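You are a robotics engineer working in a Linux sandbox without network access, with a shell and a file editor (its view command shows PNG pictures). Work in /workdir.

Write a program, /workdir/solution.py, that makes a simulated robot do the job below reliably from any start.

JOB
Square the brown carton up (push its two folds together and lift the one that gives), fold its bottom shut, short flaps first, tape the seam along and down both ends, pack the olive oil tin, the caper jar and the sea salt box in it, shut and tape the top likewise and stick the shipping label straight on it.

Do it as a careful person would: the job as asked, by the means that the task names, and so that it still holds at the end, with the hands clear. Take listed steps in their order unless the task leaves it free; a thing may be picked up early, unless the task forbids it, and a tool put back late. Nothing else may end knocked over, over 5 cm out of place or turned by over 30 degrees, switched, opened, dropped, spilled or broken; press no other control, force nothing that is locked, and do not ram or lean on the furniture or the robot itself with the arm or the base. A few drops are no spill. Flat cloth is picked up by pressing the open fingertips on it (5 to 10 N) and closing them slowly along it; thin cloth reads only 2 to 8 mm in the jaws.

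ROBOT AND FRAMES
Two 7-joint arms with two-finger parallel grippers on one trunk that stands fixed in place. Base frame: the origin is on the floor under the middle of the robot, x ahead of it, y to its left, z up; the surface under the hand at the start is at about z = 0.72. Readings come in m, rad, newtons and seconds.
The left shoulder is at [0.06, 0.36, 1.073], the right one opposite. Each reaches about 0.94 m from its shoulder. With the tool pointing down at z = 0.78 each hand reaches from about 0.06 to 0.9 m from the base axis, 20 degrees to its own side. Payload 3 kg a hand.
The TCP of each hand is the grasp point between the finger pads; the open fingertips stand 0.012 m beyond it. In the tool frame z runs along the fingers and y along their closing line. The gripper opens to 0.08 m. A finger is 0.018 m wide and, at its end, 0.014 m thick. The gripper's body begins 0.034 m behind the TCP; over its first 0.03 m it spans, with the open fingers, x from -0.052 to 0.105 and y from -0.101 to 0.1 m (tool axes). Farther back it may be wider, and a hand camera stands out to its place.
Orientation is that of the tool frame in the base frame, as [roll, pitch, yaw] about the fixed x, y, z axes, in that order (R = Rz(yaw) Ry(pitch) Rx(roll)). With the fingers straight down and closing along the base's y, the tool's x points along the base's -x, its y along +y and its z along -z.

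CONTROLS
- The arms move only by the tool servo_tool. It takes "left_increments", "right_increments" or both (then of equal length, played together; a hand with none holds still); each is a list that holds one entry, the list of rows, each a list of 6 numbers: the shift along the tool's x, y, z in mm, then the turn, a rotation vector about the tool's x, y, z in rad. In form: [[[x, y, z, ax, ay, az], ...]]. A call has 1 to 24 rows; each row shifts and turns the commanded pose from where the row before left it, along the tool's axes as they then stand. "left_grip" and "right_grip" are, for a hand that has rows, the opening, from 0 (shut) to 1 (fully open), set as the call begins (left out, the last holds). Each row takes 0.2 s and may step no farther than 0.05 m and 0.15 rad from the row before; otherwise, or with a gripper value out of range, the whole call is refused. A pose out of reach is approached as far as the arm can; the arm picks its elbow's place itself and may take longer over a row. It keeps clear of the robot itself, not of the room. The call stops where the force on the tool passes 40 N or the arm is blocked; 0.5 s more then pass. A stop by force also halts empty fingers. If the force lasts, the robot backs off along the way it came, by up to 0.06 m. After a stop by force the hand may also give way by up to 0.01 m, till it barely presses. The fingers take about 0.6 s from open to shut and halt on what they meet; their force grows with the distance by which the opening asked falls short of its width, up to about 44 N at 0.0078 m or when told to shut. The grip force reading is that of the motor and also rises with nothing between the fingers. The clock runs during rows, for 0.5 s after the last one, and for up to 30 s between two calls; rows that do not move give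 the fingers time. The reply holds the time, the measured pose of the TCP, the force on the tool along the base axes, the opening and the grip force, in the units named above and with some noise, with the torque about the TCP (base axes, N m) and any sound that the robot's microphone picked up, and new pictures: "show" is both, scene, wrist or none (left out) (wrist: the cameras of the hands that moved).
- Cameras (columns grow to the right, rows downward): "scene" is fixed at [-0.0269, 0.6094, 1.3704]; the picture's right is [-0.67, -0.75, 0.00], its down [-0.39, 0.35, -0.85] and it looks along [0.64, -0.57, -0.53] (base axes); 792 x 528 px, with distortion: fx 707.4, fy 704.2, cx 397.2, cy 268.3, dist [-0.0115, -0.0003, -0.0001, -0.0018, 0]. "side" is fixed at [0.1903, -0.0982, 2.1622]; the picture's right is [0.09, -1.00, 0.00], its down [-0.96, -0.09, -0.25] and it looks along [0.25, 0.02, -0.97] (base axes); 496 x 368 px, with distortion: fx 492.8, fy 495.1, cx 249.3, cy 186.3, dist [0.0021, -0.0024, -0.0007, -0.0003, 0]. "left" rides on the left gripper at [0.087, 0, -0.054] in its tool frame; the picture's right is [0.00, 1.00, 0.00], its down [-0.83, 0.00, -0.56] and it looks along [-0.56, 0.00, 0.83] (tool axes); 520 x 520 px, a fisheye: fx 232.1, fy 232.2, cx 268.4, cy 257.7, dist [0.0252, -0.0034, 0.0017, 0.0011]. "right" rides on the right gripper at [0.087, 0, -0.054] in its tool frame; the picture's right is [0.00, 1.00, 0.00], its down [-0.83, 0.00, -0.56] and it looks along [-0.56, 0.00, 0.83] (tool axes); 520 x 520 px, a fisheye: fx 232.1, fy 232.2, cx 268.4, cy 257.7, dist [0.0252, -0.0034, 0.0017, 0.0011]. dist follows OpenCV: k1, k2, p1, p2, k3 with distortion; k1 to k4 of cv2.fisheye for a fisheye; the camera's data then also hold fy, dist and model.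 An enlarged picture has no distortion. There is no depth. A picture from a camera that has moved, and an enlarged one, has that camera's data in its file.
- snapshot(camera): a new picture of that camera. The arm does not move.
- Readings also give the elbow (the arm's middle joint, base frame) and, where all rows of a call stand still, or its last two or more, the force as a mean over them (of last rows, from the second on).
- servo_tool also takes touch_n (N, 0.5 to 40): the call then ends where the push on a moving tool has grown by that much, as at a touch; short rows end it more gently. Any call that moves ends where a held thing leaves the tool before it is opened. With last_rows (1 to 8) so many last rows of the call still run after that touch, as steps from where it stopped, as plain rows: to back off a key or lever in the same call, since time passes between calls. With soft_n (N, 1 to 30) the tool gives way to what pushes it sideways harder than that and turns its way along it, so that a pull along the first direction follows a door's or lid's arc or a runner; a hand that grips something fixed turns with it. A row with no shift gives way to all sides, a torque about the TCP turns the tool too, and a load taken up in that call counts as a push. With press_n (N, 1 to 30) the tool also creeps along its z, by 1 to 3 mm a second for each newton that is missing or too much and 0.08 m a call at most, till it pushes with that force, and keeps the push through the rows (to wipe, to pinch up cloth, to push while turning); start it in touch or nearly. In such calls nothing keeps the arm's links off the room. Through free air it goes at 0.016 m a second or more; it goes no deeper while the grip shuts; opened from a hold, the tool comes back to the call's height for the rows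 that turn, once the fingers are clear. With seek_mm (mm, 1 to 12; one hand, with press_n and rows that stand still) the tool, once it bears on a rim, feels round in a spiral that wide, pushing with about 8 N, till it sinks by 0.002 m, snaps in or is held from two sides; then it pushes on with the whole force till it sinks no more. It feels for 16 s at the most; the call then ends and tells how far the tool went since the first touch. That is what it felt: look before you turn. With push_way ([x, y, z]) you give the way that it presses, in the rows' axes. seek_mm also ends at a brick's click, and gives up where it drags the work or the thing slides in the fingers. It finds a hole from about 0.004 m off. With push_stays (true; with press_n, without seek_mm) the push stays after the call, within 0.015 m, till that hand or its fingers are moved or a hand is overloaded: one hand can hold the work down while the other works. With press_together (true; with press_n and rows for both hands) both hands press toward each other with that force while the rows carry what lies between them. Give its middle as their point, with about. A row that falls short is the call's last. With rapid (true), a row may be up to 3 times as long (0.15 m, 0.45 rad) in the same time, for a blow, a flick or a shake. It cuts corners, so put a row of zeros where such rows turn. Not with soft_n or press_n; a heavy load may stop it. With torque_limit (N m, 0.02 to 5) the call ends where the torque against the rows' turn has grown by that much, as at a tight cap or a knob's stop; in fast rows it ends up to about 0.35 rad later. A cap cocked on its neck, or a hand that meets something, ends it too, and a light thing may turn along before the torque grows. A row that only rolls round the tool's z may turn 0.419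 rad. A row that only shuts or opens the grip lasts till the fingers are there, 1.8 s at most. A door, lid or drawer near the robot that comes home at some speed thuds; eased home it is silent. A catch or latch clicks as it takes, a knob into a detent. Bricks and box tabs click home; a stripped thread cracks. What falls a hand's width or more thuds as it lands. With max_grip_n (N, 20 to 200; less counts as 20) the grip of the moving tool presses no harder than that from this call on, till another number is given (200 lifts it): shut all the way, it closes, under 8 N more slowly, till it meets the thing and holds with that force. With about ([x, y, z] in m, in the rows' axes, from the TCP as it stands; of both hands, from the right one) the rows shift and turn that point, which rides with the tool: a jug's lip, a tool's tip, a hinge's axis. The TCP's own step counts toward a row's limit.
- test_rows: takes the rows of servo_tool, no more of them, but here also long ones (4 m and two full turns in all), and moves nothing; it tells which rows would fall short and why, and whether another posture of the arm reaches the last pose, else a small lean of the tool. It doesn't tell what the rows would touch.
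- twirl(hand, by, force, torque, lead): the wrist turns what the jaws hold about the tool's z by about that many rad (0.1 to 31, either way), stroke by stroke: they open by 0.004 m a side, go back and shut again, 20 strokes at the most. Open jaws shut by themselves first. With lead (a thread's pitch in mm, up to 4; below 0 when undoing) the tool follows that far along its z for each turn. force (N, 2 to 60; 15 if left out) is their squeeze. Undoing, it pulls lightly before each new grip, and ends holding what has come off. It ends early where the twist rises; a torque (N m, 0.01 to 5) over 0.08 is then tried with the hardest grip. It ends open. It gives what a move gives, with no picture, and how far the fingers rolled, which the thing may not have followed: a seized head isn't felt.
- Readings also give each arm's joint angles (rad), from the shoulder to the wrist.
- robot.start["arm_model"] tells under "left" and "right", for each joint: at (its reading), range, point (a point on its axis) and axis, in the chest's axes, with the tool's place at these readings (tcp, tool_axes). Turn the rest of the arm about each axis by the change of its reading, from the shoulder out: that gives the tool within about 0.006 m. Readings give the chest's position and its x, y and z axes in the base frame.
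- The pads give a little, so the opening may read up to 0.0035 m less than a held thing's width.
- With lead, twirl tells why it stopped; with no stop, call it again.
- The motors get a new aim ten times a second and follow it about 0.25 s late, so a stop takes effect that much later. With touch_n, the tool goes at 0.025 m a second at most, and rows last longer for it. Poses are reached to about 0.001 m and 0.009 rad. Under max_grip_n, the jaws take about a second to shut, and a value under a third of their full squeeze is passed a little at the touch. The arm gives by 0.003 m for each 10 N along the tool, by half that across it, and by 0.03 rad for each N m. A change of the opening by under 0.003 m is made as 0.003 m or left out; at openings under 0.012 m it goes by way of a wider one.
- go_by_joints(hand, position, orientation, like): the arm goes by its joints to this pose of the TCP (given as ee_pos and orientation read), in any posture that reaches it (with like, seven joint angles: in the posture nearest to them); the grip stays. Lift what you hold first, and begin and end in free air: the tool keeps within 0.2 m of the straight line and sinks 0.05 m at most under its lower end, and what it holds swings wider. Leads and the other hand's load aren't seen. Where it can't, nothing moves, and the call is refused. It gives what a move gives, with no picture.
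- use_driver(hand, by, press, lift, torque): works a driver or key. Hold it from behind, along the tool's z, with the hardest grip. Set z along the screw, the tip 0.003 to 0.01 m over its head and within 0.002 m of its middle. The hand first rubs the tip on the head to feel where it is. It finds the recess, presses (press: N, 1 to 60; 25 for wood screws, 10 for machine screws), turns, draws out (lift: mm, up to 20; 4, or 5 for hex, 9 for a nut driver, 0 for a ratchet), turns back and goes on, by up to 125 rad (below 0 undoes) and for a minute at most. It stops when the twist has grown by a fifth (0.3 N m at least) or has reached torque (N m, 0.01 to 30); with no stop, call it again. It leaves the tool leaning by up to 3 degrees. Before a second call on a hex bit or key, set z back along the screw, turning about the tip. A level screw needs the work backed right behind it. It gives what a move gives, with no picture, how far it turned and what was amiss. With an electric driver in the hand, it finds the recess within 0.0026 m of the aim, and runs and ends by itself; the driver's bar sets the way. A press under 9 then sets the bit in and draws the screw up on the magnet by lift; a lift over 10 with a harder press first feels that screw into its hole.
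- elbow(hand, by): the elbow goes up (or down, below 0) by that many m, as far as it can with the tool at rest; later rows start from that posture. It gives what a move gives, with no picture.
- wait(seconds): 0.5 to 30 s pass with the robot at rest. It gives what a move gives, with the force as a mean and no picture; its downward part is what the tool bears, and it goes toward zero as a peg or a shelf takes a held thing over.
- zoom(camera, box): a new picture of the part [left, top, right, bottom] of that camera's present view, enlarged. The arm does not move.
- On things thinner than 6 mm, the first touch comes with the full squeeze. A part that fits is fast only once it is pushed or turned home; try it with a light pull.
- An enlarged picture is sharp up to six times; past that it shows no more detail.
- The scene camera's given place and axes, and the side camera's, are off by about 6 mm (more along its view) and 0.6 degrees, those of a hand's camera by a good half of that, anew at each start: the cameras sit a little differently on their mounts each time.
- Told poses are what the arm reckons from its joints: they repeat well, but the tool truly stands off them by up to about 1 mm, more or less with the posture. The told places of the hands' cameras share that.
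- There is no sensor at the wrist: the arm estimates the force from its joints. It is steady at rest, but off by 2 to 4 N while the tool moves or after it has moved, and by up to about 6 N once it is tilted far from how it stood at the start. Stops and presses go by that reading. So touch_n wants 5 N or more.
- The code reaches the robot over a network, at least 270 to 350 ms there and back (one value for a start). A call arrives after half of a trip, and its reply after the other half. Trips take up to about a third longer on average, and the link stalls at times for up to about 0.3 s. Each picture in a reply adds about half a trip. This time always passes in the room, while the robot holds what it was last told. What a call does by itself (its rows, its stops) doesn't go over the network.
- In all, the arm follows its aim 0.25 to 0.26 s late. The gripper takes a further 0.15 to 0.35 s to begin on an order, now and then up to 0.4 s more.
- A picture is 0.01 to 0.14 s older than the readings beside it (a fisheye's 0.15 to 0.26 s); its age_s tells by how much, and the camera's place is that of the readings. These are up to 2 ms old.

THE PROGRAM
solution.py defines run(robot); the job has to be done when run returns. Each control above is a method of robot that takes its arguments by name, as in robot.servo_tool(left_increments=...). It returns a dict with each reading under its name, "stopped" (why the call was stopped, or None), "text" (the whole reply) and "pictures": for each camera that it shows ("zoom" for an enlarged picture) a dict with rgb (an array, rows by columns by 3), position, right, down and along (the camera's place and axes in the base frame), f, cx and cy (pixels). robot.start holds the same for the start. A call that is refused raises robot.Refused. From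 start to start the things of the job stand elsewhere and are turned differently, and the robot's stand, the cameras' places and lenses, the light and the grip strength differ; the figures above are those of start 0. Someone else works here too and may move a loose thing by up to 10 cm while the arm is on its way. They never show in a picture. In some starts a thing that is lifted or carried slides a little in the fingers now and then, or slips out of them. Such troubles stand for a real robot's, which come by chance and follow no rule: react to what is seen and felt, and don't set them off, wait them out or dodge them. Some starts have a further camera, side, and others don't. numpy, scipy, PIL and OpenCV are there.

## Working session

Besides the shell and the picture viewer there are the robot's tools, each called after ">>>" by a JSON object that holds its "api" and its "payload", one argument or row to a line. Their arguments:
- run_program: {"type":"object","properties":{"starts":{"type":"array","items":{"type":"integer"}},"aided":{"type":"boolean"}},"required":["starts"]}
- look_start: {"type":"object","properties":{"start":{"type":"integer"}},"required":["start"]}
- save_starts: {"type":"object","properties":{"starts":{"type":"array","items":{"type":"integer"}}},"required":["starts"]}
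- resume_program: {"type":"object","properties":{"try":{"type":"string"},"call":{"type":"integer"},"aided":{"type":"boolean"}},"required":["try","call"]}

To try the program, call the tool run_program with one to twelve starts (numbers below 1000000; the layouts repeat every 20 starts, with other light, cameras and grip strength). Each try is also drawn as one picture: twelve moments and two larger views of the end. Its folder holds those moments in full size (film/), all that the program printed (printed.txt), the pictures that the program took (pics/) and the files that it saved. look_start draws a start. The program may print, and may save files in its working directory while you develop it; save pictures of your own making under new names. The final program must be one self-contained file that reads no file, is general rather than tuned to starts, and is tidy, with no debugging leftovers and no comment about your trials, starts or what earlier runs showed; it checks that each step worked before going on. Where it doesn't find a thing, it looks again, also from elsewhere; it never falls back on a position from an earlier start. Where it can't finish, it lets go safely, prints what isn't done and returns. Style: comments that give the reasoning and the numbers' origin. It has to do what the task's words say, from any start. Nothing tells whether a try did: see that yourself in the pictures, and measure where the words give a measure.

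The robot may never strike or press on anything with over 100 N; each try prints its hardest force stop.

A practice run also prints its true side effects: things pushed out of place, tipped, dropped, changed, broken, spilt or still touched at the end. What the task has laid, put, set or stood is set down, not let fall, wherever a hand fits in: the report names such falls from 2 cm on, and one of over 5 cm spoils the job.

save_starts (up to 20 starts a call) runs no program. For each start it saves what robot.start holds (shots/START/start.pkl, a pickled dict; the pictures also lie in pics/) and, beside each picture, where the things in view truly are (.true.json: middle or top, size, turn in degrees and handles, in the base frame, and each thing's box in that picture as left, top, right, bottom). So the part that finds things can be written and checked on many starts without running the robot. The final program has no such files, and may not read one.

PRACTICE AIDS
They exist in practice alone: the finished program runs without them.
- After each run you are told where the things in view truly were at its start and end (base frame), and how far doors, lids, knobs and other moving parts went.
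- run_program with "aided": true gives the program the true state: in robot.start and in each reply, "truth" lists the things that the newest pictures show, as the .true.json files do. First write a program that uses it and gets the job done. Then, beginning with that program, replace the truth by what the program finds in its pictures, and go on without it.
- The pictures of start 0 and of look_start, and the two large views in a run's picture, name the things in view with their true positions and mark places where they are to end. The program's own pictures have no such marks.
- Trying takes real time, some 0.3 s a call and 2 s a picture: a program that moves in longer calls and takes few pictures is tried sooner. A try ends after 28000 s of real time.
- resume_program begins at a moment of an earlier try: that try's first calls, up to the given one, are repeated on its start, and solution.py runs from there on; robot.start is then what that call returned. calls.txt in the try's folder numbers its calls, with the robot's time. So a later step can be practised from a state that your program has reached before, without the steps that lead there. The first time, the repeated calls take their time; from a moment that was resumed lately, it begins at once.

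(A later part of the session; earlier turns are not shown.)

```bash
cd /workdir; cat dev/src/f_job.py
```

```text
# ---------------------------------------------------------------- the job

# The ways that the carton stands, in their order: its model, the height of its Place, how far the
# numbers of its shape (rise, or skew and bends) may be from what is expected, and the shapes that it rests in.
Posture = collections.namedtuple('Posture', 'model z spread shapes')
SHUT = (0, 90, 90, 90, 90)
POSTURES = {'lying': Posture(lying_carton, TABLE, (8,), ((2,), (22,), (40,), (59,))),
            'upended': Posture(standing_carton(RIM_UPENDED, 0), RIM_UPENDED, (6, 15, 10, 15, 10),
                               ((31, 0, 0, 0, 0), (0, 82, 0, 82, 0), (0, 88, 45, 88, 45), SHUT)),
            'on end': Posture(carton_on_end, TABLE + END, (4, 4, 4, 4), ((0, 0, 0, 0),)),
            'upright': Posture(standing_carton(RIM_UPRIGHT, 90), RIM_UPRIGHT, (2, 15, 10, 15, 10),
                               ((0, 0, 0, 0, 0), (0, 0, -77, 0, -77), (0, 55, 0, 55, 0), (0, 60, 25, 60, 25), SHUT))}
TRIES = 4


class Job:
    def __init__(self, robot):
        self.arms, self.clouds, self.eyes = Arms(robot), Clouds(), {}
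        self.room = self.posture = self.box = self.shape = None
        self.station = self.packing_place = self.wanted = None
        self.put_back = None                    # while something is held: how to be rid of it safely
        self.doubted = None                     # where the carton stood when it last seemed to have moved

    # ------------------------------------------------------------ troubles

    def do(self, name, step):
        """Do a step; after a trouble, let go, look where things are now and do it again from there."""
        postures = list(POSTURES)[list(POSTURES).index(self.posture):][:2] if self.posture else []
        self.doubted = None
        for attempt in range(TRIES):
            try:
                if attempt and postures:
                    self.find_carton(postures)
                return step()
            except Trouble as trouble:
                print(f'{name}: {trouble}')
                self.let_go()
        raise Trouble(f'{name} failed {TRIES} times')

    def let_go(self):
        arms = self.arms
        put_back, self.put_back = self.put_back, None
        try:
            if put_back:
                put_back()
        except Trouble:
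            self.set_down(*(hand for hand in HANDS if arms.reading[hand + '_finger_force'] > 10))
        for hand in HANDS:
            with contextlib.suppress(Trouble):
                if arms.aim[hand][0][2] < CLEAR - 0.1:
                    arms.move(**{hand: backed(arms.aim[hand], 0.05)}, step=0.01)
        # One arm may be in the other's way till it has risen itself.
        for hand in HANDS * 2:
            with contextlib.suppress(Trouble):
                arms.rise(hand)

    def set_down(self, *hands):
        """Lower what these hands hold till it bears on something, and open them."""
        arms = self.arms
        with contextlib.suppress(Trouble):
            if hands:
                drop = TABLE + 0.02 - min(arms.aim[hand][0][2] for hand in hands)
                arms.move(**{hand: raised(arms.aim[hand], drop) for hand in hands}, step=0.005, touch_n=7)
        for hand in hands:
            arms.grip(hand, min(OPEN, arms.opening(hand) + 0.025))

    # ------------------------------------------------------------ looking

    def view(self, hand):
        picture = self.arms.call('snapshot', camera=hand)['pictures'][hand]
        if hand not in self.eyes:
            self.eyes[hand] = Eye(picture['rgb'])
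        return View(picture, self.eyes[hand])

    def views_round(self, point, hands=HANDS):
        """Pictures of a point from the left and from the right."""
        self.arms.rise(*hands)
        for hand in hands:
            self.arms.ease(hand, vantage(point, 35 + 90 * SIDE[hand]))
        return [self.view(hand) for hand in hands]

    def seek(self, what, find, hand, near):
        """find(views) from over the place where a thing was, and failing that from higher up and other sides."""
        bearing = math.degrees(math.atan2(*(SHOULDER[hand] - near)[1::-1]))
        for turn, out, up in ((0, 0.06, 0.24), (0, 0.12, 0.4), (60, 0.1, 0.36), (-60, 0.1, 0.36)):
            pose = vantage(vec(*near[:2], TABLE), bearing + turn, out, up, lean=0)
            while not within_reach(hand, pose) and out < 0.4:
                out += 0.02
                pose = vantage(vec(*near[:2], TABLE), bearing + turn, out, up, lean=0)
            with contextlib.suppress(Trouble):
                self.arms.ease(hand, pose)
            view = self.view(hand)
            place = find([view])
            if place:
                return place, view
        raise Trouble(f'the {what} is nowhere to be seen')

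    def expect(self, posture, place, shape):
        self.posture, self.box, self.shape = posture, place.level(POSTURES[posture].z), vec(*shape)

    def carton_blocks(self):
        return POSTURES[self.posture].model(vec(*self.box.numbers, *self.shape))

    def carton_solid(self):
        corners = self.box.local(dots(self.carton_blocks(), 1))
        low, high = corners.min(0), corners.max(0)
        return prism(self.box.shifted(*(low + high)[:2] / 2), *(high - low)[:2] / 2, self.box.origin[2] + high[2])

    def locate(self, posture, guess, views):
        # Shut flaps show no edges of their own, and those of the tape would mislead them.
        spread = np.where(guess[3:] > 89, 0.01, posture.spread)
        return fit(posture.model, guess, (0.02, 0.02, 5, *spread), views, 'card', reaches=(16, 12, 8, 5, 3, 2, 2))

    def see_carton(self, hands=HANDS, views=None):
        """Measure the carton, which has to be about as expected; returns the views."""
        corners = dots(self.carton_blocks(), 1)
        views = views or self.views_round(vec(*corners.mean(0)[:2], np.clip(corners[:, 2].max(), TABLE + 0.05, RIM_UPENDED)), hands)
        numbers, agree = self.locate(POSTURES[self.posture], vec(*self.box.numbers, *self.shape), views)
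        if agree < 0.43:
            raise Trouble('the carton is not as expected')
        self.expect(self.posture, Place(*numbers[:3]), numbers[3:])
        return views

    def find_carton(self, postures):
        """Search for the carton in these postures: round where it was, then round the middle of the table."""
        room = self.room
        for near in (self.box, Place(room.front + 0.2, (room.left + room.right) / 2, self.box.yaw)):
            views = self.views_round(vec(*near.origin[:2], RIM_UPENDED))
            found = [(*self.locate(POSTURES[name], guess, views), name) for name in postures for shape in POSTURES[name].shapes
                     for guess in (vec(*near.numbers, *shape), *likeliest(POSTURES[name].model, shape, near, views))]
            numbers, agree, name = max(found, key=lambda result: result[1])
            if agree > 0.45:
                self.expect(name, Place(*numbers[:3]), numbers[3:])
                self.see_carton()
                return
        raise Trouble('the carton is nowhere to be seen')

    def check_carton(self, *hands):
        """Look from where these hands are: someone may have moved the carton while they were on their way.

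        So near, a picture shows little of it. A doubt is therefore raised only once for a place, which is then measured anew.
        """
        views, expected = [self.view(hand) for hand in hands], vec(*self.box.numbers, *self.shape)
        numbers, agree = fit(POSTURES[self.posture].model, expected, (0.01, 0.01, 3, *np.ones_like(self.shape)),
                             views, 'card', reaches=(12, 6, 3, 2))
        shifted = agree > 0.45 and Place(*numbers[:3]).apart(self.box) > 0.008
        if shifted or agree < 0.33 or bare_share(self.carton_blocks(), views) > 0.3:
            if not self.doubted or self.doubted.apart(self.box) > 0.004:
                self.doubted = self.box
                raise Trouble('the carton seems to have been moved')

    def hover(self, grip, **poses):
        self.arms.go(grip=grip, rest=1, **poses)
        self.check_carton(*poses)

    def survey(self):
        arms = self.arms
        arms.go(left=(vec(0.55, 0.1, 1.2), down(0)), right=(vec(0.55, -0.4, 1.2), down(0)), grip=OPEN, rest=1)
        wide = [self.view(hand) for hand in HANDS]
        self.room = room = Room(*find_table(wide))
        middle = vec(room.front + 0.2, (room.left + room.right) / 2, TABLE)
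        flat = (find_flat_carton(wide[:1], room.on_table) or find_flat_carton(wide[1:], room.on_table)
                or self.seek('carton', lambda views: find_flat_carton(views, room.on_table), RIGHT, middle)[0])
        # Seen with the hands turned in several ways, the carton tells how the cameras sit on them.
        near = self.views_round(flat.at(0, -HALF_W, 0.05))
        for eye in self.eyes.values():
            eye.mount[:] = 0
        numbers, agree = fit(lying_carton, vec(*flat.numbers, 2), (0.02, 0.02, 5, 0.1), wide + near, 'card', calibrate=True)
        if agree < 0.6:
            raise Trouble('the pictures of the carton do not agree')
        self.expect('lying', Place(*numbers[:3]), numbers[3:])

        def found(what, find, hand, aside):
            place = find(wide[hand == RIGHT:][:1]) or find(wide + near)
            if not place:
                arms.park(LEFT if hand == RIGHT else RIGHT)
                place = self.seek(what, find, hand, middle + vec(0.08, aside, 0))[0]
            return place
        room.gun = found('tape gun', lambda views: find_gun(views, room.on_table), RIGHT, -0.28)
        room.label = found('label', lambda views: find_label(views, room.on_table), LEFT, 0.15)
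        for name in GOODS:
            room.goods[name] = found(name, lambda views: find_good(name, views, room.on_table), LEFT, 0.28)
        room.goods[TIN] = spout_ahead(room.goods[TIN], wide + near)
        room.leaflet = find_leaflet(wide[1], room) or find_leaflet(wide[0], room)
        bottom, top = plan_bottom(room, self.clouds), plan_top(room, self.clouds)
        if bottom.choice is None or top.choice is None:
            raise Trouble('there is no room to tape the carton')
        self.station, self.packing_place = bottom.choice, top.choice
        plans = bottom, top, plan_short_flaps(room, self.clouds, self.station), plan_clamping(room, self.clouds, self.station)
        self.wanted = np.vstack([plan.points for plan in plans if plan.choice])

    # ------------------------------------------------------------ the goods

    def cleared(self, planner, *arguments):
        """The planner's choice, with the goods that are in its way set aside."""
        self.room.stuck = set()
        while True:
            plan = planner(self.room, *arguments)
            if plan.choice is None:
                raise Trouble(f'there is no room ({planner.__name__})')
            stuck = next((name for name in plan.blocking if not self.set_aside(name, plan.points)), None)
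            if not stuck:
                return plan.choice
            self.room.stuck.add(stuck)

    def see_good(self, name):
        goods = self.room.goods
        self.arms.park(RIGHT)
        place, view = self.seek(name, lambda views: find_good(name, views, self.room.on_table), LEFT, goods[name].origin)
        goods[name] = Place(*place.origin[:2], wrap(place.yaw, goods[name].yaw, 180))
        if name == TIN:
            goods[name] = spout_ahead(goods[name], [view])
        return view

    def take(self, name, view, grip, packing):
        """Grip the good that was just found in this view, and lift it off the table."""
        arms, goods = self.arms, self.room.goods
        pose = good_grip(name, goods[name], *grip, packing)
        arms.go(left=raised(pose, 0.2), grip=0.074)
        # Someone may move it while the hand is on its way, so the last look is from 12 mm over it.
        for height in (0.09, PACKING[name].depth + 0.012):
            arms.move(left=raised(pose, height), step=0.02, rest=2)
            place = refit(good_model(name, GOODS[name]), goods[name], GOOD_TINTS[name], view, self.view(LEFT))
            if not place:
                raise Trouble(f'the {name} has been moved')
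            goods[name], pose = place, good_grip(name, place, *grip, packing)
        if arms.move(left=pose, step=CREEP, touch_n=7)['stopped']:
            raise Trouble(f'a finger met something at the {name}')
        self.put_back = lambda: self.put(name, good_grip(name, place, *grip[:2], 0, packing), 1.0)
        arms.grip(LEFT, 0, max_grip_n=PACKING[name].force)
        arms.move(left=raised(pose, 0.03), step=0.01)
        self.check_held(name)

    def check_held(self, name):
        if abs(self.arms.opening(LEFT) - GOODS[name][1]) > 0.006:
            self.put_back = None
            self.arms.grip(LEFT, 0.074, max_grip_n=200)
            raise Trouble(f'the {name} is not between the fingers')

    def put(self, name, pose, height, way=Z):
        """Carry a good over at that height and set it down along way; if it has slid in the fingers, it touches early."""
        arms = self.arms
        above = moved(pose, way * 0.05)
        arms.move(left=raised(arms.aim[LEFT], height - arms.aim[LEFT][0][2]), step=0.03)
        self.check_held(name)
        arms.go(left=raised(above, height - above[0][2]), step=0.03, turn=0.1)
        self.check_held(name)
        arms.move(left=above, step=0.015)
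        arms.move(left=pose, step=CREEP, touch_n=10)
        pose, self.put_back = arms.aim[LEFT], None
        arms.grip(LEFT, GOODS[name][1] + 0.007, max_grip_n=200)
        arms.move(left=moved(pose, way * 0.04), step=0.01)
        arms.rise(LEFT)

    def set_aside(self, name, needed):
        """Move a good off the needed points; False if it can't be taken or has nowhere to go."""
        room = self.room
        view = self.see_good(name)
        grip = plan_pick(room, name, self.carton_solid(), False).choice
        spot = grip and plan_parking(room, name, grip, self.carton_solid(), needed, self.wanted, self.packing_place).choice
        if spot:
            self.take(name, view, grip, False)
            self.put(name, raised(good_grip(name, spot, *grip[:2], 0, False), 0.001), TABLE + 0.2)
            room.goods[name] = spot
        return bool(spot)

    def pack(self, name):
        room, packing = self.room, PACKING[name]
        if name in room.goods:
            view = self.see_good(name)
            plan = plan_pick(room, name, open_carton(self.box), True)
            if plan.choice is None or plan.blocking:
                if plan.choice is None:
                    self.set_aside(name, dots(self.carton_blocks()))
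                self.cleared(plan_pick, name, open_carton(self.box), True)
                view = self.see_good(name)
                plan = plan_pick(room, name, open_carton(self.box), True)
            if plan.choice is None or plan.blocking:
                raise Trouble(f'the hand does not fit at the {name}')
            self.take(name, view, plan.choice, True)
< truncated lines 282-481 >
... *range(-35, -141, -5)))], step=0.005, rest=2)
        arms.both(hands, [(bend, 0.003) for bend in range(-140, -59, 8)], step=0.02)
        self.expect('upright', box, [0, 0, -77, 0, -77])
        self.see_carton()
        if max(self.shape[2], self.shape[4]) > -60:
            raise Trouble('the long flaps did not stay out')

    def unsplay(self):
        arms, box = self.arms, self.box
        start = min(self.shape[2], self.shape[4])

        def hands(s, at):
            return unsplaying(box, s, *at)
        self.hover(0.06, left=raised(hands(1, (start, 0.015)), 0.15), right=raised(hands(-1, (start, 0.015)), 0.15))
        arms.both(lambda s, z: raised(hands(s, (start, 0.015)), z), [0.04])
        arms.both(hands, [(start, 0.015)], step=0.008)
        # They spring back by 25 degrees.
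        arms.both(hands, [(bend, 0) for bend in (*np.arange(start, 23, 4), 24)], step=0.005, rest=2)
        arms.both(hands, [(bend, 0) for bend in range(24, -25, -8)])
        self.expect('upright', box, [0, 0, -2, 0, -2])
        self.see_carton()
        if min(self.shape[2], self.shape[4]) < -25:
            raise Trouble('the long flaps did not come up')

    def fold_top_short(self):
        arms, box = self.arms, self.box
        # The near flap can go deep, over the jar; the far one meets the salt box soon after 100 degrees.
        for hand, other, s, deepest in ((LEFT, RIGHT, -1, 112), (RIGHT, LEFT, 1, 101)):
            arms.park(other)
            arms.go(**{hand: short_press(box, s, 0, 0.08)}, grip=0)
            arms.move(**{hand: short_press(box, s, 0, 0.015)}, step=0.02)
            arms.move(**{hand: short_press(box, s, 0)}, step=0.003)
            arms.move(**{hand: [short_press(box, s, bend) for bend in (*range(2, 41, 2), *range(43, deepest + 1, 3))]}, rest=2)
            arms.move(**{hand: [*(short_press(box, s, bend, 0.003) for bend in range(deepest, 45, -8)), short_press(box, s, 45, 0.1)]})
        self.expect('upright', box, [0, 52, -2, 58, -2])
        self.see_carton()
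        if min(self.shape[1], self.shape[3]) < 35:
            raise Trouble('the short flaps did not fold')

    def fold_long(self):
        """Shut the long flaps over the short ones; ends with the left hand holding both down."""
        arms, box = self.arms, self.box
        bends = (0, *range(2, 39, 2))
        arms.go(right=moved(long_press(box, -1, 0, 0.1), -box.y * 0.14), grip=0.06)
        # The long flaps jam on short ones that are not level, so the left hand holds those down at first.
        held = bool(max(self.shape[2], self.shape[4]) < 25)
        self.hover(OPEN, left=hold_short(box, 0.12, 0.01, 18))
        if held:
            arms.move(left=hold_short(box, 0.055, 0.01, 18), step=0.02)
            arms.move(left=[hold_short(box, 0.006, 0.008, 18), hold_short(box, 0.004, -0.005, 18), hold_short(box, 0, -0.005, 5),
                            hold_short(box, -0.006)], step=0.005, turn=0.05)
        arms.move(right=[moved(long_press(box, -1, 0, 0.02), -box.y * 0.05), long_press(box, -1, 0, 0.015)])
        arms.move(right=[long_press(box, -1, bend) for bend in bends], step=0.003)
        arms.move(left=[hold_short(box, 0.07)] * held + [moved(hold_short(box, 0.12), box.y * 0.04)], step=0.02)
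        arms.move(left=long_press(box, 1, 0, 0.012), grip=0.06)
        arms.move(left=[long_press(box, 1, bend) for bend in bends], step=0.003)
        arms.both(lambda s, bend: long_press(box, s, bend), range(41, 93, 3), rest=2)
        hold = hold_long(box, -0.008)

        def letting_go(s):
            return [*(long_press(box, s, bend, 0.004) for bend in range(85, 34, -8)), moved(long_press(box, s, 35, 0.03), box.y * s * 0.03)]
        if self.posture == 'upended':
            # The empty carton stays put only if the hold comes down evenly on both flaps.
            arms.move(left=letting_go(1), right=letting_go(-1))
            arms.go(left=hold_long(box, 0.14), right=moved(arms.aim[RIGHT], Z * 0.1 - box.y * 0.1), grip=OPEN)
            arms.move(left=hold_long(box, 0.06), step=0.02)
            arms.move(left=hold, step=0.005, rest=2)
        else:
            # The top's short flaps would push the long ones open again, so the right hand keeps its flap down meanwhile.
            arms.move(right=moved(long_press(box, -1, 92), box.axes @ vec(0.045, -0.012, 0)), step=0.008)
            arms.move(left=letting_go(1))
            arms.go(left=backed(hold, 0.12), grip=OPEN)
            arms.move(left=backed(hold, 0.03), step=0.01)
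            arms.move(left=hold, step=CREEP, rest=2)
            arms.move(right=[backed(arms.aim[RIGHT], 0.05), raised(backed(arms.aim[RIGHT], 0.08), 0.12)], step=0.02)
        self.expect(self.posture, box, SHUT)
        self.see_carton([RIGHT])

    # ------------------------------------------------------------ tape and label

    def take_gun(self):
        """The left hand holds the flaps meanwhile, so this step looks after its own second tries."""
        arms, room = self.arms, self.room
        for _ in range(TRIES):
            room.gun, view = self.seek('tape gun', lambda views: find_gun(views, room.on_table), RIGHT, room.gun.at(0.08, 0))
            arms.go(right=raised(self.gun_grip(), 0.2), grip=0.04)
            # Someone may move it while the hand is on its way, so the last look is from 15 mm over its roll.
            for height in (0.11, 0.055):
                arms.move(right=raised(self.gun_grip(), height), step=0.02, rest=2)
                place = refit(gun_model, room.gun, 'red', view, self.view(RIGHT))
                if not place:
                    break
                room.gun = place
            if not place or arms.move(right=raised(self.gun_grip(), 0.008), step=CREEP, touch_n=8)['stopped']:
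                continue
            arms.move(right=self.gun_grip(), step=CREEP)
            self.put_back = self.put_gun
            arms.grip(RIGHT, 0)
            for height, step in ((0.04, 0.008), (0.3, 0.025)):
                if self.has_gun():
                    arms.move(right=raised(self.gun_grip(), height), step=step)
            if self.has_gun():
                return
            self.put_back = None
            arms.grip(RIGHT, 0.04)
        raise Trouble('the tape gun does not stay between the fingers')

    def gun_grip(self):
        return holding((self.room.gun.origin, self.room.gun.axes), GUN_GRASP)

    def has_gun(self):
        """Its handle is 22 mm thick; a gun that is twisted in the jaws forces them apart."""
        return 0.018 < self.arms.opening(RIGHT) < 0.0255

    def put_gun(self):
        arms, pose = self.arms, self.gun_grip()
        arms.rise(RIGHT)
        if arms.opening(RIGHT) > 0.018:
            arms.go(right=raised(pose, 0.36), step=0.03, turn=0.1)
            arms.move(right=raised(pose, 0.06), step=0.03)
            arms.move(right=raised(pose, 0.001), step=0.005, touch_n=10)
        self.put_back = None
        arms.grip(RIGHT, 0.04)
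        arms.rise(RIGHT)

    def roll_tape(self):
        """One strip: up the far end, along the seam and down the near end.

        The tape sticks under about 4 N. A push on an end wall twists the long gun and forces
        the jaws apart, by 5 degrees in the weakest grip, so such a grip aims deeper.
        """
        arms, box, r = self.arms, self.box, ROLLER_R
        give = np.interp(arms.reading['right_finger_force'], [21, 36], [0.007, 0])

        def gun(x, z, lean):
            return holding(gun_at(box, x, z, lean), GUN_GRASP)
        arms.go(right=[moved(gun(0.06, 0.11, -10), -box.y * 0.1), gun(END + 0.02, 0.08, -15), gun(END + 0.03, 0.02, -25)],
                step=0.03, turn=0.1)
        if not self.has_gun():
            raise Trouble('the tape gun slipped')
        arms.move(right=gun(END + r + 0.012, -0.04, -25), step=0.02)
        arms.move(right=gun(END + r - 0.009, -0.04, -25), step=0.003, rest=2)
        arms.heard = ''
        # The roller clears the step at the ends of the flaps: pushed ahead of the hand, it would jam there.
        arms.move(right=[gun(END + r - 0.009 - give, -0.004, -25), gun(END + r - 0.006 - give, 0.006, -24),
                         gun(END + 0.004 - give / 3, r + 0.005, -20), gun(END - 0.012, r + 0.005, -12),
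                         gun(END - 0.018, r - 0.004, -10), gun(0.05, r - 0.004, -5)], step=0.005, rest=2)
        if 'rip' not in arms.heard:
            raise Trouble('the tape did not come off the roll')
        # The first 55 mm of tape hold the flaps, so the left hand can make way.
        arms.move(left=hold_long(box, 0.04), step=0.01)
        arms.go(left=[moved(hold_long(box, 0.08), box.y * 0.15), moved(hold_side(box, 0.08), box.y * 0.1), hold_side(box, 0.015)])
        arms.move(left=hold_side(box, -0.008), step=0.003, rest=2)
        arms.move(right=[gun(-0.04, r - 0.004, 15), gun(0.01 - END, r - 0.004, 30)], step=0.008)
        # On the near end the gun leans far over, which keeps its blade off the tape and halves the twist.
        wall = -END - r
        arms.move(right=[gun(wall + r / 2, r - 0.005, 40), gun(wall - 0.004, 0.002, 54), gun(wall - 0.005, -0.006, 72),
                         gun(wall + 0.004 + give / 3, -0.008, 72), gun(wall + 0.004 + give * 0.7, -0.05, 72)],
                  step=0.0035, turn=0.08, rest=2)
        # Leaning back brings the blade onto the tape; failing that, it tears as the gun leaves.
        arms.heard = ''
        for lean in (48, 43, 39, 36):
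            arms.move(right=gun(wall + 0.0055 + give * 1.3, -0.05, lean), step=0.006, turn=0.05, rest=2)
            if 'snap' in arms.heard:
                break
        arms.move(right=gun(-END - 0.03, -0.05, lean), step=CREEP)
        arms.move(right=[gun(-END - 0.04, 0.05, 30), moved(gun(-END, 0.08, 0), -box.y * 0.2)], step=0.03, turn=0.1)
        arms.move(left=hold_side(box, 0.05), step=0.02)

    def shut_and_tape(self):
        arms = self.arms
        if min(self.shape[2], self.shape[4]) < 80:
            self.fold_long()
        else:
            arms.park(RIGHT)
            arms.go(left=hold_long(self.box, 0.1), grip=OPEN)
            arms.move(left=hold_long(self.box, 0.02), step=0.02)
            arms.move(left=hold_long(self.box, -0.008), step=CREEP, rest=2)
        self.take_gun()
        self.roll_tape()
        arms.park(LEFT)
        self.put_gun()
        for hand in HANDS:
            arms.ease(hand, vantage(self.box.at(SIDE[hand] * 0.09, 0), self.box.yaw + 135 - 90 * SIDE[hand], 0.11, 0.16, 20))
        views = self.see_carton(views=[self.view(hand) for hand in HANDS])
        seam, *legs = tape_cover(self.box, views)
        if seam < 0.85 or min(legs) < 0.03:
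            raise Trouble(f'the tape covers {seam:.0%} of the seam and runs {min(legs) * 1000:.0f} mm down one end')

    def label_spot(self):
        """As on the leaflet, the label goes lengthwise in the middle of one half of the top; this is its far end."""
        return self.box.shifted(LABEL_L / 2, HALF_W + BOARD - LABEL_W / 2)

    def label_on_top(self):
        views, z = self.see_carton(), RIM_UPRIGHT + BOARD
        guess = self.label_spot().shifted(-LABEL_L / 2, 0).numbers
        found = best_fit([(label_model(z), guess)], views, 'white', (0.02, 0.02, 5), 0.5)
        return Place(*found[0]) if found else find_label(views, lambda x, y: Place(x, y, 0).apart(self.box) < END, z)

    def take_label(self):
        arms, room = self.arms, self.room
        goal = self.cleared(plan_labelling, self.clouds, self.box)
        if goal is not self.box:
            self.nudge(goal)
        arms.park(RIGHT)
        room.label, _ = self.seek('label', lambda views: find_label(views, room.on_table), LEFT, room.label.origin)
        fetch, pull = label_way(room.label)
        arms.go(left=[raised(fetch[0], 0.15), fetch[0]], grip=0.04)
        arms.move(left=fetch[1], step=0.01)
        arms.move(left=fetch[2:], step=0.005, rest=1)
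        arms.grip(LEFT, 0)
        arms.move(left=pull, step=0.005)

    def lay_label(self):
        """The label hangs at 47 degrees: its far end touches first, and then the hand lets it down."""
        arms, spot = self.arms, self.label_spot()

        def laying(x, z, pitch):
            return label_pinch(spot, x, 0, z, pitch)
        arms.go(left=laying(-0.067, 0.11, 35), step=0.02, turn=0.07, rest=3)
        arms.move(left=[laying(-0.067, 0.069, 35), laying(-0.078, 0.054, 35), laying(-0.086, 0.038, 40),
                        laying(-0.089, 0.025, 48), laying(-0.088, 0.017, 55)], step=CREEP, turn=0.04, rest=2)
        arms.grip(LEFT, 0.012)
        arms.move(left=laying(-0.118, 0.02, 55), step=0.003, rest=2)
        arms.move(left=[laying(-0.135, 0.035, 55), laying(-0.135, 0.1, 70)], step=0.01)

    def stick_label(self):
        arms = self.arms
        # On a second try the label may be between the fingers or on the carton already.
        if arms.opening(LEFT) > 0.003 and not self.label_on_top():
            self.take_label()
        if arms.opening(LEFT) < 0.003:
            arms.park(RIGHT)
            self.lay_label()
        for x in (-0.019, -0.057, -0.09):
            pressing = top_grip(self.label_spot().shifted(x, 0), RIM_UPRIGHT - 0.003, 0)
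            arms.go(left=raised(pressing, 0.04), grip=0.03, step=0.03)
            arms.move(left=raised(pressing, 0.02), step=0.01)
            arms.move(left=pressing, step=CREEP, rest=2)
            arms.move(left=raised(pressing, 0.04), step=0.01)
        label = self.label_on_top()
        if not label:
            raise Trouble('the label is not on the carton')
        askew = abs(wrap(label.yaw - self.box.yaw, period=180))
        if askew > 4:
            print(f'The label sits {askew:.0f} degrees askew; it cannot be peeled off again.')

    def steps(self):
        return [('finding the things', self.survey),
                ('squaring the carton', self.square),
                ('turning its bottom up', self.upend),
                ('folding the short bottom flaps', self.fold_bottom_short),
                ('moving it to where it is taped', self.shift_to_station),
                ('shutting and taping the bottom', self.shut_and_tape),
                ('laying it on its end', self.lay_on_end),
                ('standing it on its bottom', self.stand_up),
                ('opening the top', self.splay),
                *((f'packing the {name}', lambda name=name: self.pack(name)) for name in GOODS),
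                ('raising the long top flaps', self.unsplay),
                ('folding the short top flaps', self.fold_top_short),
                ('shutting and taping the top', self.shut_and_tape),
                ('sticking the label on', self.stick_label)]


def run(robot):
    job = Job(robot)
    steps = job.steps()
    for k, (name, step) in enumerate(steps):
        try:
            job.do(name, step)
        except Trouble as trouble:
            print(f'{trouble}. Not done: ' + ', '.join(name for name, _ in steps[k:]))
            return
    print('The carton is packed, taped and labelled.')
```

```bash
cd /workdir; sed -n 278,485p dev/src/f_job.py
```

```text
                plan = plan_pick(room, name, open_carton(self.box), True)
            if plan.choice is None or plan.blocking:
                raise Trouble(f'the hand does not fit at the {name}')
            self.take(name, view, plan.choice, True)
            # A tin that goes in spout first is longer by the spout on that side.
            x = packing.x - 0.012 * (name == TIN and plan.choice[0] == 0)
            pose = top_grip(self.box.shifted(x, 0), packing.z, packing.put_lean)
            self.put(name, pose, CARRY, -pose[1][:, 2])
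        was = room.goods.pop(name, None)
        if not lies_in(name, self.box, self.see_carton()):
            room.goods[name] = was or self.box
            raise Trouble(f'the {name} is not in the carton')

    # ------------------------------------------------------------ squaring and turning

    def slide_flat(self):
        """Slide the flat carton, under both hands, to where they fit at its folds."""
        arms = self.arms
        for _ in range(5):
            goal = self.cleared(plan_squaring, self.clouds, self.box)
            flat = self.box
            if goal.apart(flat) < 0.001 and abs(goal.yaw - flat.yaw) < 1:
                return
            stance = self.cleared(plan_sliding, flat, goal)

            def hands(s, at):
                return sliding(at[0], s, stance, at[1])
            self.hover(OPEN, left=hands(1, (flat, 0.1)), right=hands(-1, (flat, 0.1)))
            arms.both(hands, [(flat, 0.02)], step=0.02, rest=1)
            self.check_carton(*HANDS)
            arms.both(hands, [(flat, 0)], step=CREEP, rest=1)
            arms.both(hands, [(place, 0) for place in between(flat, goal, 5)[1:]], step=0.01, turn=0.05, rest=1)
            arms.both(hands, [(goal, 0.02)], step=0.01)
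            self.box = goal
            self.see_carton()
        raise Trouble('the flat carton does not slide')

    def square(self):
        arms = self.arms
        if self.shape[0] < 6:
            self.slide_flat()
        start = self.shape[0]
        if start >= 45:
            return
        flat = self.box.shifted(0, drift(start))

        def hands(s, at):
            return squaring(flat, *at)[s < 0]
        self.hover(0.05, left=raised(hands(1, (start, 0.021)), 0.1), right=raised(hands(-1, (start, 0.021)), 0.1))
        arms.both(lambda s, z: raised(hands(s, (start, 0.021)), z), [0.02], step=0.02, rest=1)
        self.check_carton(*HANDS)
        arms.both(hands, [(start, 0.021)], step=0.005)
        arms.both(hands, [(start, 0)], step=0.002, rest=2)
        # The creases spring back by half, so the walls go to 121 degrees to rest at about 60.
        rises = [rise for rise in (*range(3, 10), *range(10, 71, 2), *range(73, 122, 3)) if rise > start]
        arms.both(hands, [(rise, 0) for rise in (*rises, *range(118, 69, -3), 67, 64, 62, 60)])
        arms.move(left=moved(arms.aim[LEFT], flat.y * 0.02 + Z * 0.01),
                  right=moved(arms.aim[RIGHT], -flat.y * 0.03 - Z * 0.005), step=CREEP)
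        arms.move(left=moved(arms.aim[LEFT], flat.y * 0.02 + Z * 0.15), right=moved(arms.aim[RIGHT], -flat.y * 0.03 + Z * 0.08))
        self.expect('lying', flat.shifted(0, -SQUARE_DRIFT), [59])
        self.see_carton()
        if self.shape[0] < 45:
            raise Trouble('the carton did not rise')

    def pinch_flap(self):
        self.put_back = lambda: self.set_down(LEFT)
        self.arms.grip(LEFT, 0)
        self.check_flap()

    def check_flap(self):
        if not 0.0015 < self.arms.opening(LEFT) < 0.008:
            self.put_back = None
            self.arms.grip(LEFT, 0.03)
            raise Trouble('the flap is not between the fingers')

    def tip_over(self, middle, point, end):
        """Pinch the level flap at point and swing the carton under the hand, from middle to end."""
        arms = self.arms
        arms.park(RIGHT)
        arms.ease(LEFT, (vec(max(point[0] - 0.03, 0.38), max(point[1] + 0.1, -0.1), CLEAR), down(-90)))
        way = quarter_turn(middle, end)
        for swing in SWINGS:
            pinch = level_pinch(middle, point, swing)
            before = moved(pinch, -middle.x * 0.045)
            approach = [(before[0] + middle.axes @ vec(-0.02, 0.1, 0.15), rot(middle.y, 40) @ pinch[1]), before]
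            if arms.can(LEFT, [*approach, pinch, *carried(pinch, middle.origin, way)]):
                break
        else:
            raise Trouble('the arm cannot turn the carton from where it is')
        self.hover(0.04, left=approach)
        arms.move(left=pinch, step=SLOW)
        self.pinch_flap()
        poses = carried(pinch, middle.origin, way)
        for part in (poses[:2], poses[2:]):
            arms.move(left=part, step=0.018, turn=0.1)
            self.check_flap()
        arms.move(left=raised(arms.aim[LEFT], -0.011), step=0.003, rest=1)
        self.put_back = None
        arms.grip(LEFT, 0.03)
        arms.move(left=raised(arms.aim[LEFT], 0.05), step=0.02)

    def upend(self):
        if self.posture != 'lying':
            return
        self.square()
        goal = self.cleared(plan_short_flaps, self.clouds, self.station)
        flat, rise = self.box, math.radians(self.shape[0])
        lean = vec(0, -math.cos(rise), math.sin(rise)) * HALF_W
        middle = flat.shifted(0, lean[1]).level(TABLE + BOARD + lean[2])
        point = flat.at(*(2 * lean + vec(0.021 - HEIGHT / 2 - FLAP, 0.017, 1.5 * BOARD)))
        self.tip_over(middle, point, goal.shifted(0, 0, -90).level(RIM_UPENDED - HEIGHT / 2))
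        self.expect('upended', goal, [90 - self.shape[0], 0, 0, 0, 0])
        self.see_carton()

    def nudge(self, goal):
        """Turn the carton on the spot and push it across its seam, between the fingers of both hands."""
        arms, box = self.arms, self.box
        goal = goal.level(box.origin[2])
        turned = Place(*box.origin[:2], goal.yaw, box.origin[2])
        self.hover(OPEN, left=raised(nudging(box, 1, 0.04), 0.12), right=raised(nudging(box, -1, 0.04), 0.12))
        arms.both(lambda s, gap: nudging(box, s, gap), [0.02], step=0.02)
        arms.both(lambda s, gap: nudging(box, s, gap), [0.001], step=CREEP)
        arms.both(lambda s, place: nudging(place, s, 0), between(box, turned, 12) + [goal], step=0.01, rest=1)
        arms.both(lambda s, gap: nudging(goal, s, gap), [0.02], step=0.01)
        self.box = goal
        self.see_carton()

    def lay_on_end(self):
        arms = self.arms
        if self.posture != 'upended':
            return
        self.nudge(self.cleared(plan_clamping, self.clouds, self.box))
        goal = self.cleared(plan_on_end, self.clouds, self.box)
        box = self.box
        arms.go(left=raised(clamping(box, 1, 0.04), 0.12), right=raised(clamping(box, -1, 0.04), 0.12), grip=0.05)
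        arms.both(lambda s, gap: clamping(box, s, gap), [0.02], step=0.025)
        # 5 mm into each wall make 8 N, which hold the empty carton.
        arms.both(lambda s, gap: clamping(box, s, gap), [-0.005], step=0.003, rest=2)
        self.put_back = lambda: self.set_down(*HANDS)
        middle = box.level(RIM_UPENDED - HEIGHT / 2)
        way = quarter_turn(middle, goal.level(TABLE + END))
        arms.move(**{hand: carried(arms.aim[hand], middle.origin, way) for hand in HANDS}, step=0.014, turn=0.09)
        arms.move(**{hand: raised(arms.aim[hand], -0.012) for hand in HANDS}, step=0.003, rest=1)
        self.put_back = None
        arms.move(**{hand: [moved(arms.aim[hand], goal.y * SIDE[hand] * 0.025),
                            moved(arms.aim[hand], goal.y * SIDE[hand] * 0.06 + Z * 0.15)] for hand in HANDS}, step=0.025)
        self.expect('on end', goal, [0, 0, 0, 0])
        self.see_carton()

    def stand_up(self):
        if self.posture != 'on end':
            return
        self.packing_place = goal = self.cleared(plan_top, self.clouds)
        for name, place in list(self.room.goods.items()):
            if crowding(self.room, name, place, goal) > 8:
                self.set_aside(name, sweep(self.clouds.top, goal)())
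        point = self.box.at(0.016 - HEIGHT / 2 + SHORT_DROP - FLAP, 0, HALF_L + BOARD / 2)
        self.tip_over(self.box, point, goal.shifted(0, 0, 3).level(TABLE + BOARD + HEIGHT / 2))
        self.expect('upright', goal, [0, 0, 0, 0, 0])
        self.see_carton()

    # ------------------------------------------------------------ flaps

    def fold_bottom_short(self):
        arms, box = self.arms, self.box

        def hands(s, at):
            return short_push(box, s, *at)
        self.hover(OPEN, left=raised(hands(1, (0, 0.04)), 0.12), right=raised(hands(-1, (0, 0.04)), 0.12))
        arms.both(hands, [(0, 0.03)], step=0.03)
        arms.both(hands, [(0, 0)], step=0.005)
        # A crease keeps 55 % of its bend, so they go to 150 degrees to rest nearly level.
        arms.both(hands, [(bend, 0) for bend in (*range(3, 31, 3), *range(35, 151, 5))], rest=2)
        arms.both(hands, [(bend, 0.002) for bend in range(145, 49, -8)])
        self.expect('upended', box, [0, 82, 0, 82, 0])
        self.see_carton()
        if min(self.shape[1], self.shape[3]) < 45 or abs(self.shape[0]) > 10:
            raise Trouble('the short flaps did not fold')

    def shift_to_station(self):
        arms = self.arms
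        goal = self.cleared(plan_bottom, self.clouds).level(RIM_UPENDED)
        pinch = upright_pinch(self.box, 1)
        arms.park(RIGHT)
        self.hover(0.04, left=raised(pinch, 0.1))
        arms.move(left=pinch, step=SLOW)
        self.pinch_flap()
        arms.move(left=raised(upright_pinch(goal, 1), 0.001), step=0.015, turn=0.08, rest=1)
        self.put_back = None
        arms.grip(LEFT, 0.04)
        self.box = goal
        self.see_carton()
        if self.box.apart(goal) > 0.015 or abs(self.box.yaw - goal.yaw) > 5:
            raise Trouble('the carton did not come along')

    def splay(self):
        """Bend the long flaps outward, out of the way of the hand that packs."""
        arms, box = self.arms, self.box

        def hands(s, at):
            return splaying(box, s, *at)
        self.hover(0.06, left=raised(hands(1, (0, 0)), 0.1), right=raised(hands(-1, (0, 0)), 0.1))
        arms.both(lambda s, z: raised(hands(s, (0, 0.018)), z), [0.04], step=0.02)
        arms.both(hands, [(0, 0.018), *((bend, 0) for bend in (*range(0, -31, -3), *range(-35, -141, -5)))], step=0.005, rest=2)
        arms.both(hands, [(bend, 0.003) for bend in range(-140, -59, 8)], step=0.02)
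        self.expect('upright', box, [0, 0, -77, 0, -77])
        self.see_carton()
        if max(self.shape[2], self.shape[4]) > -60:
```

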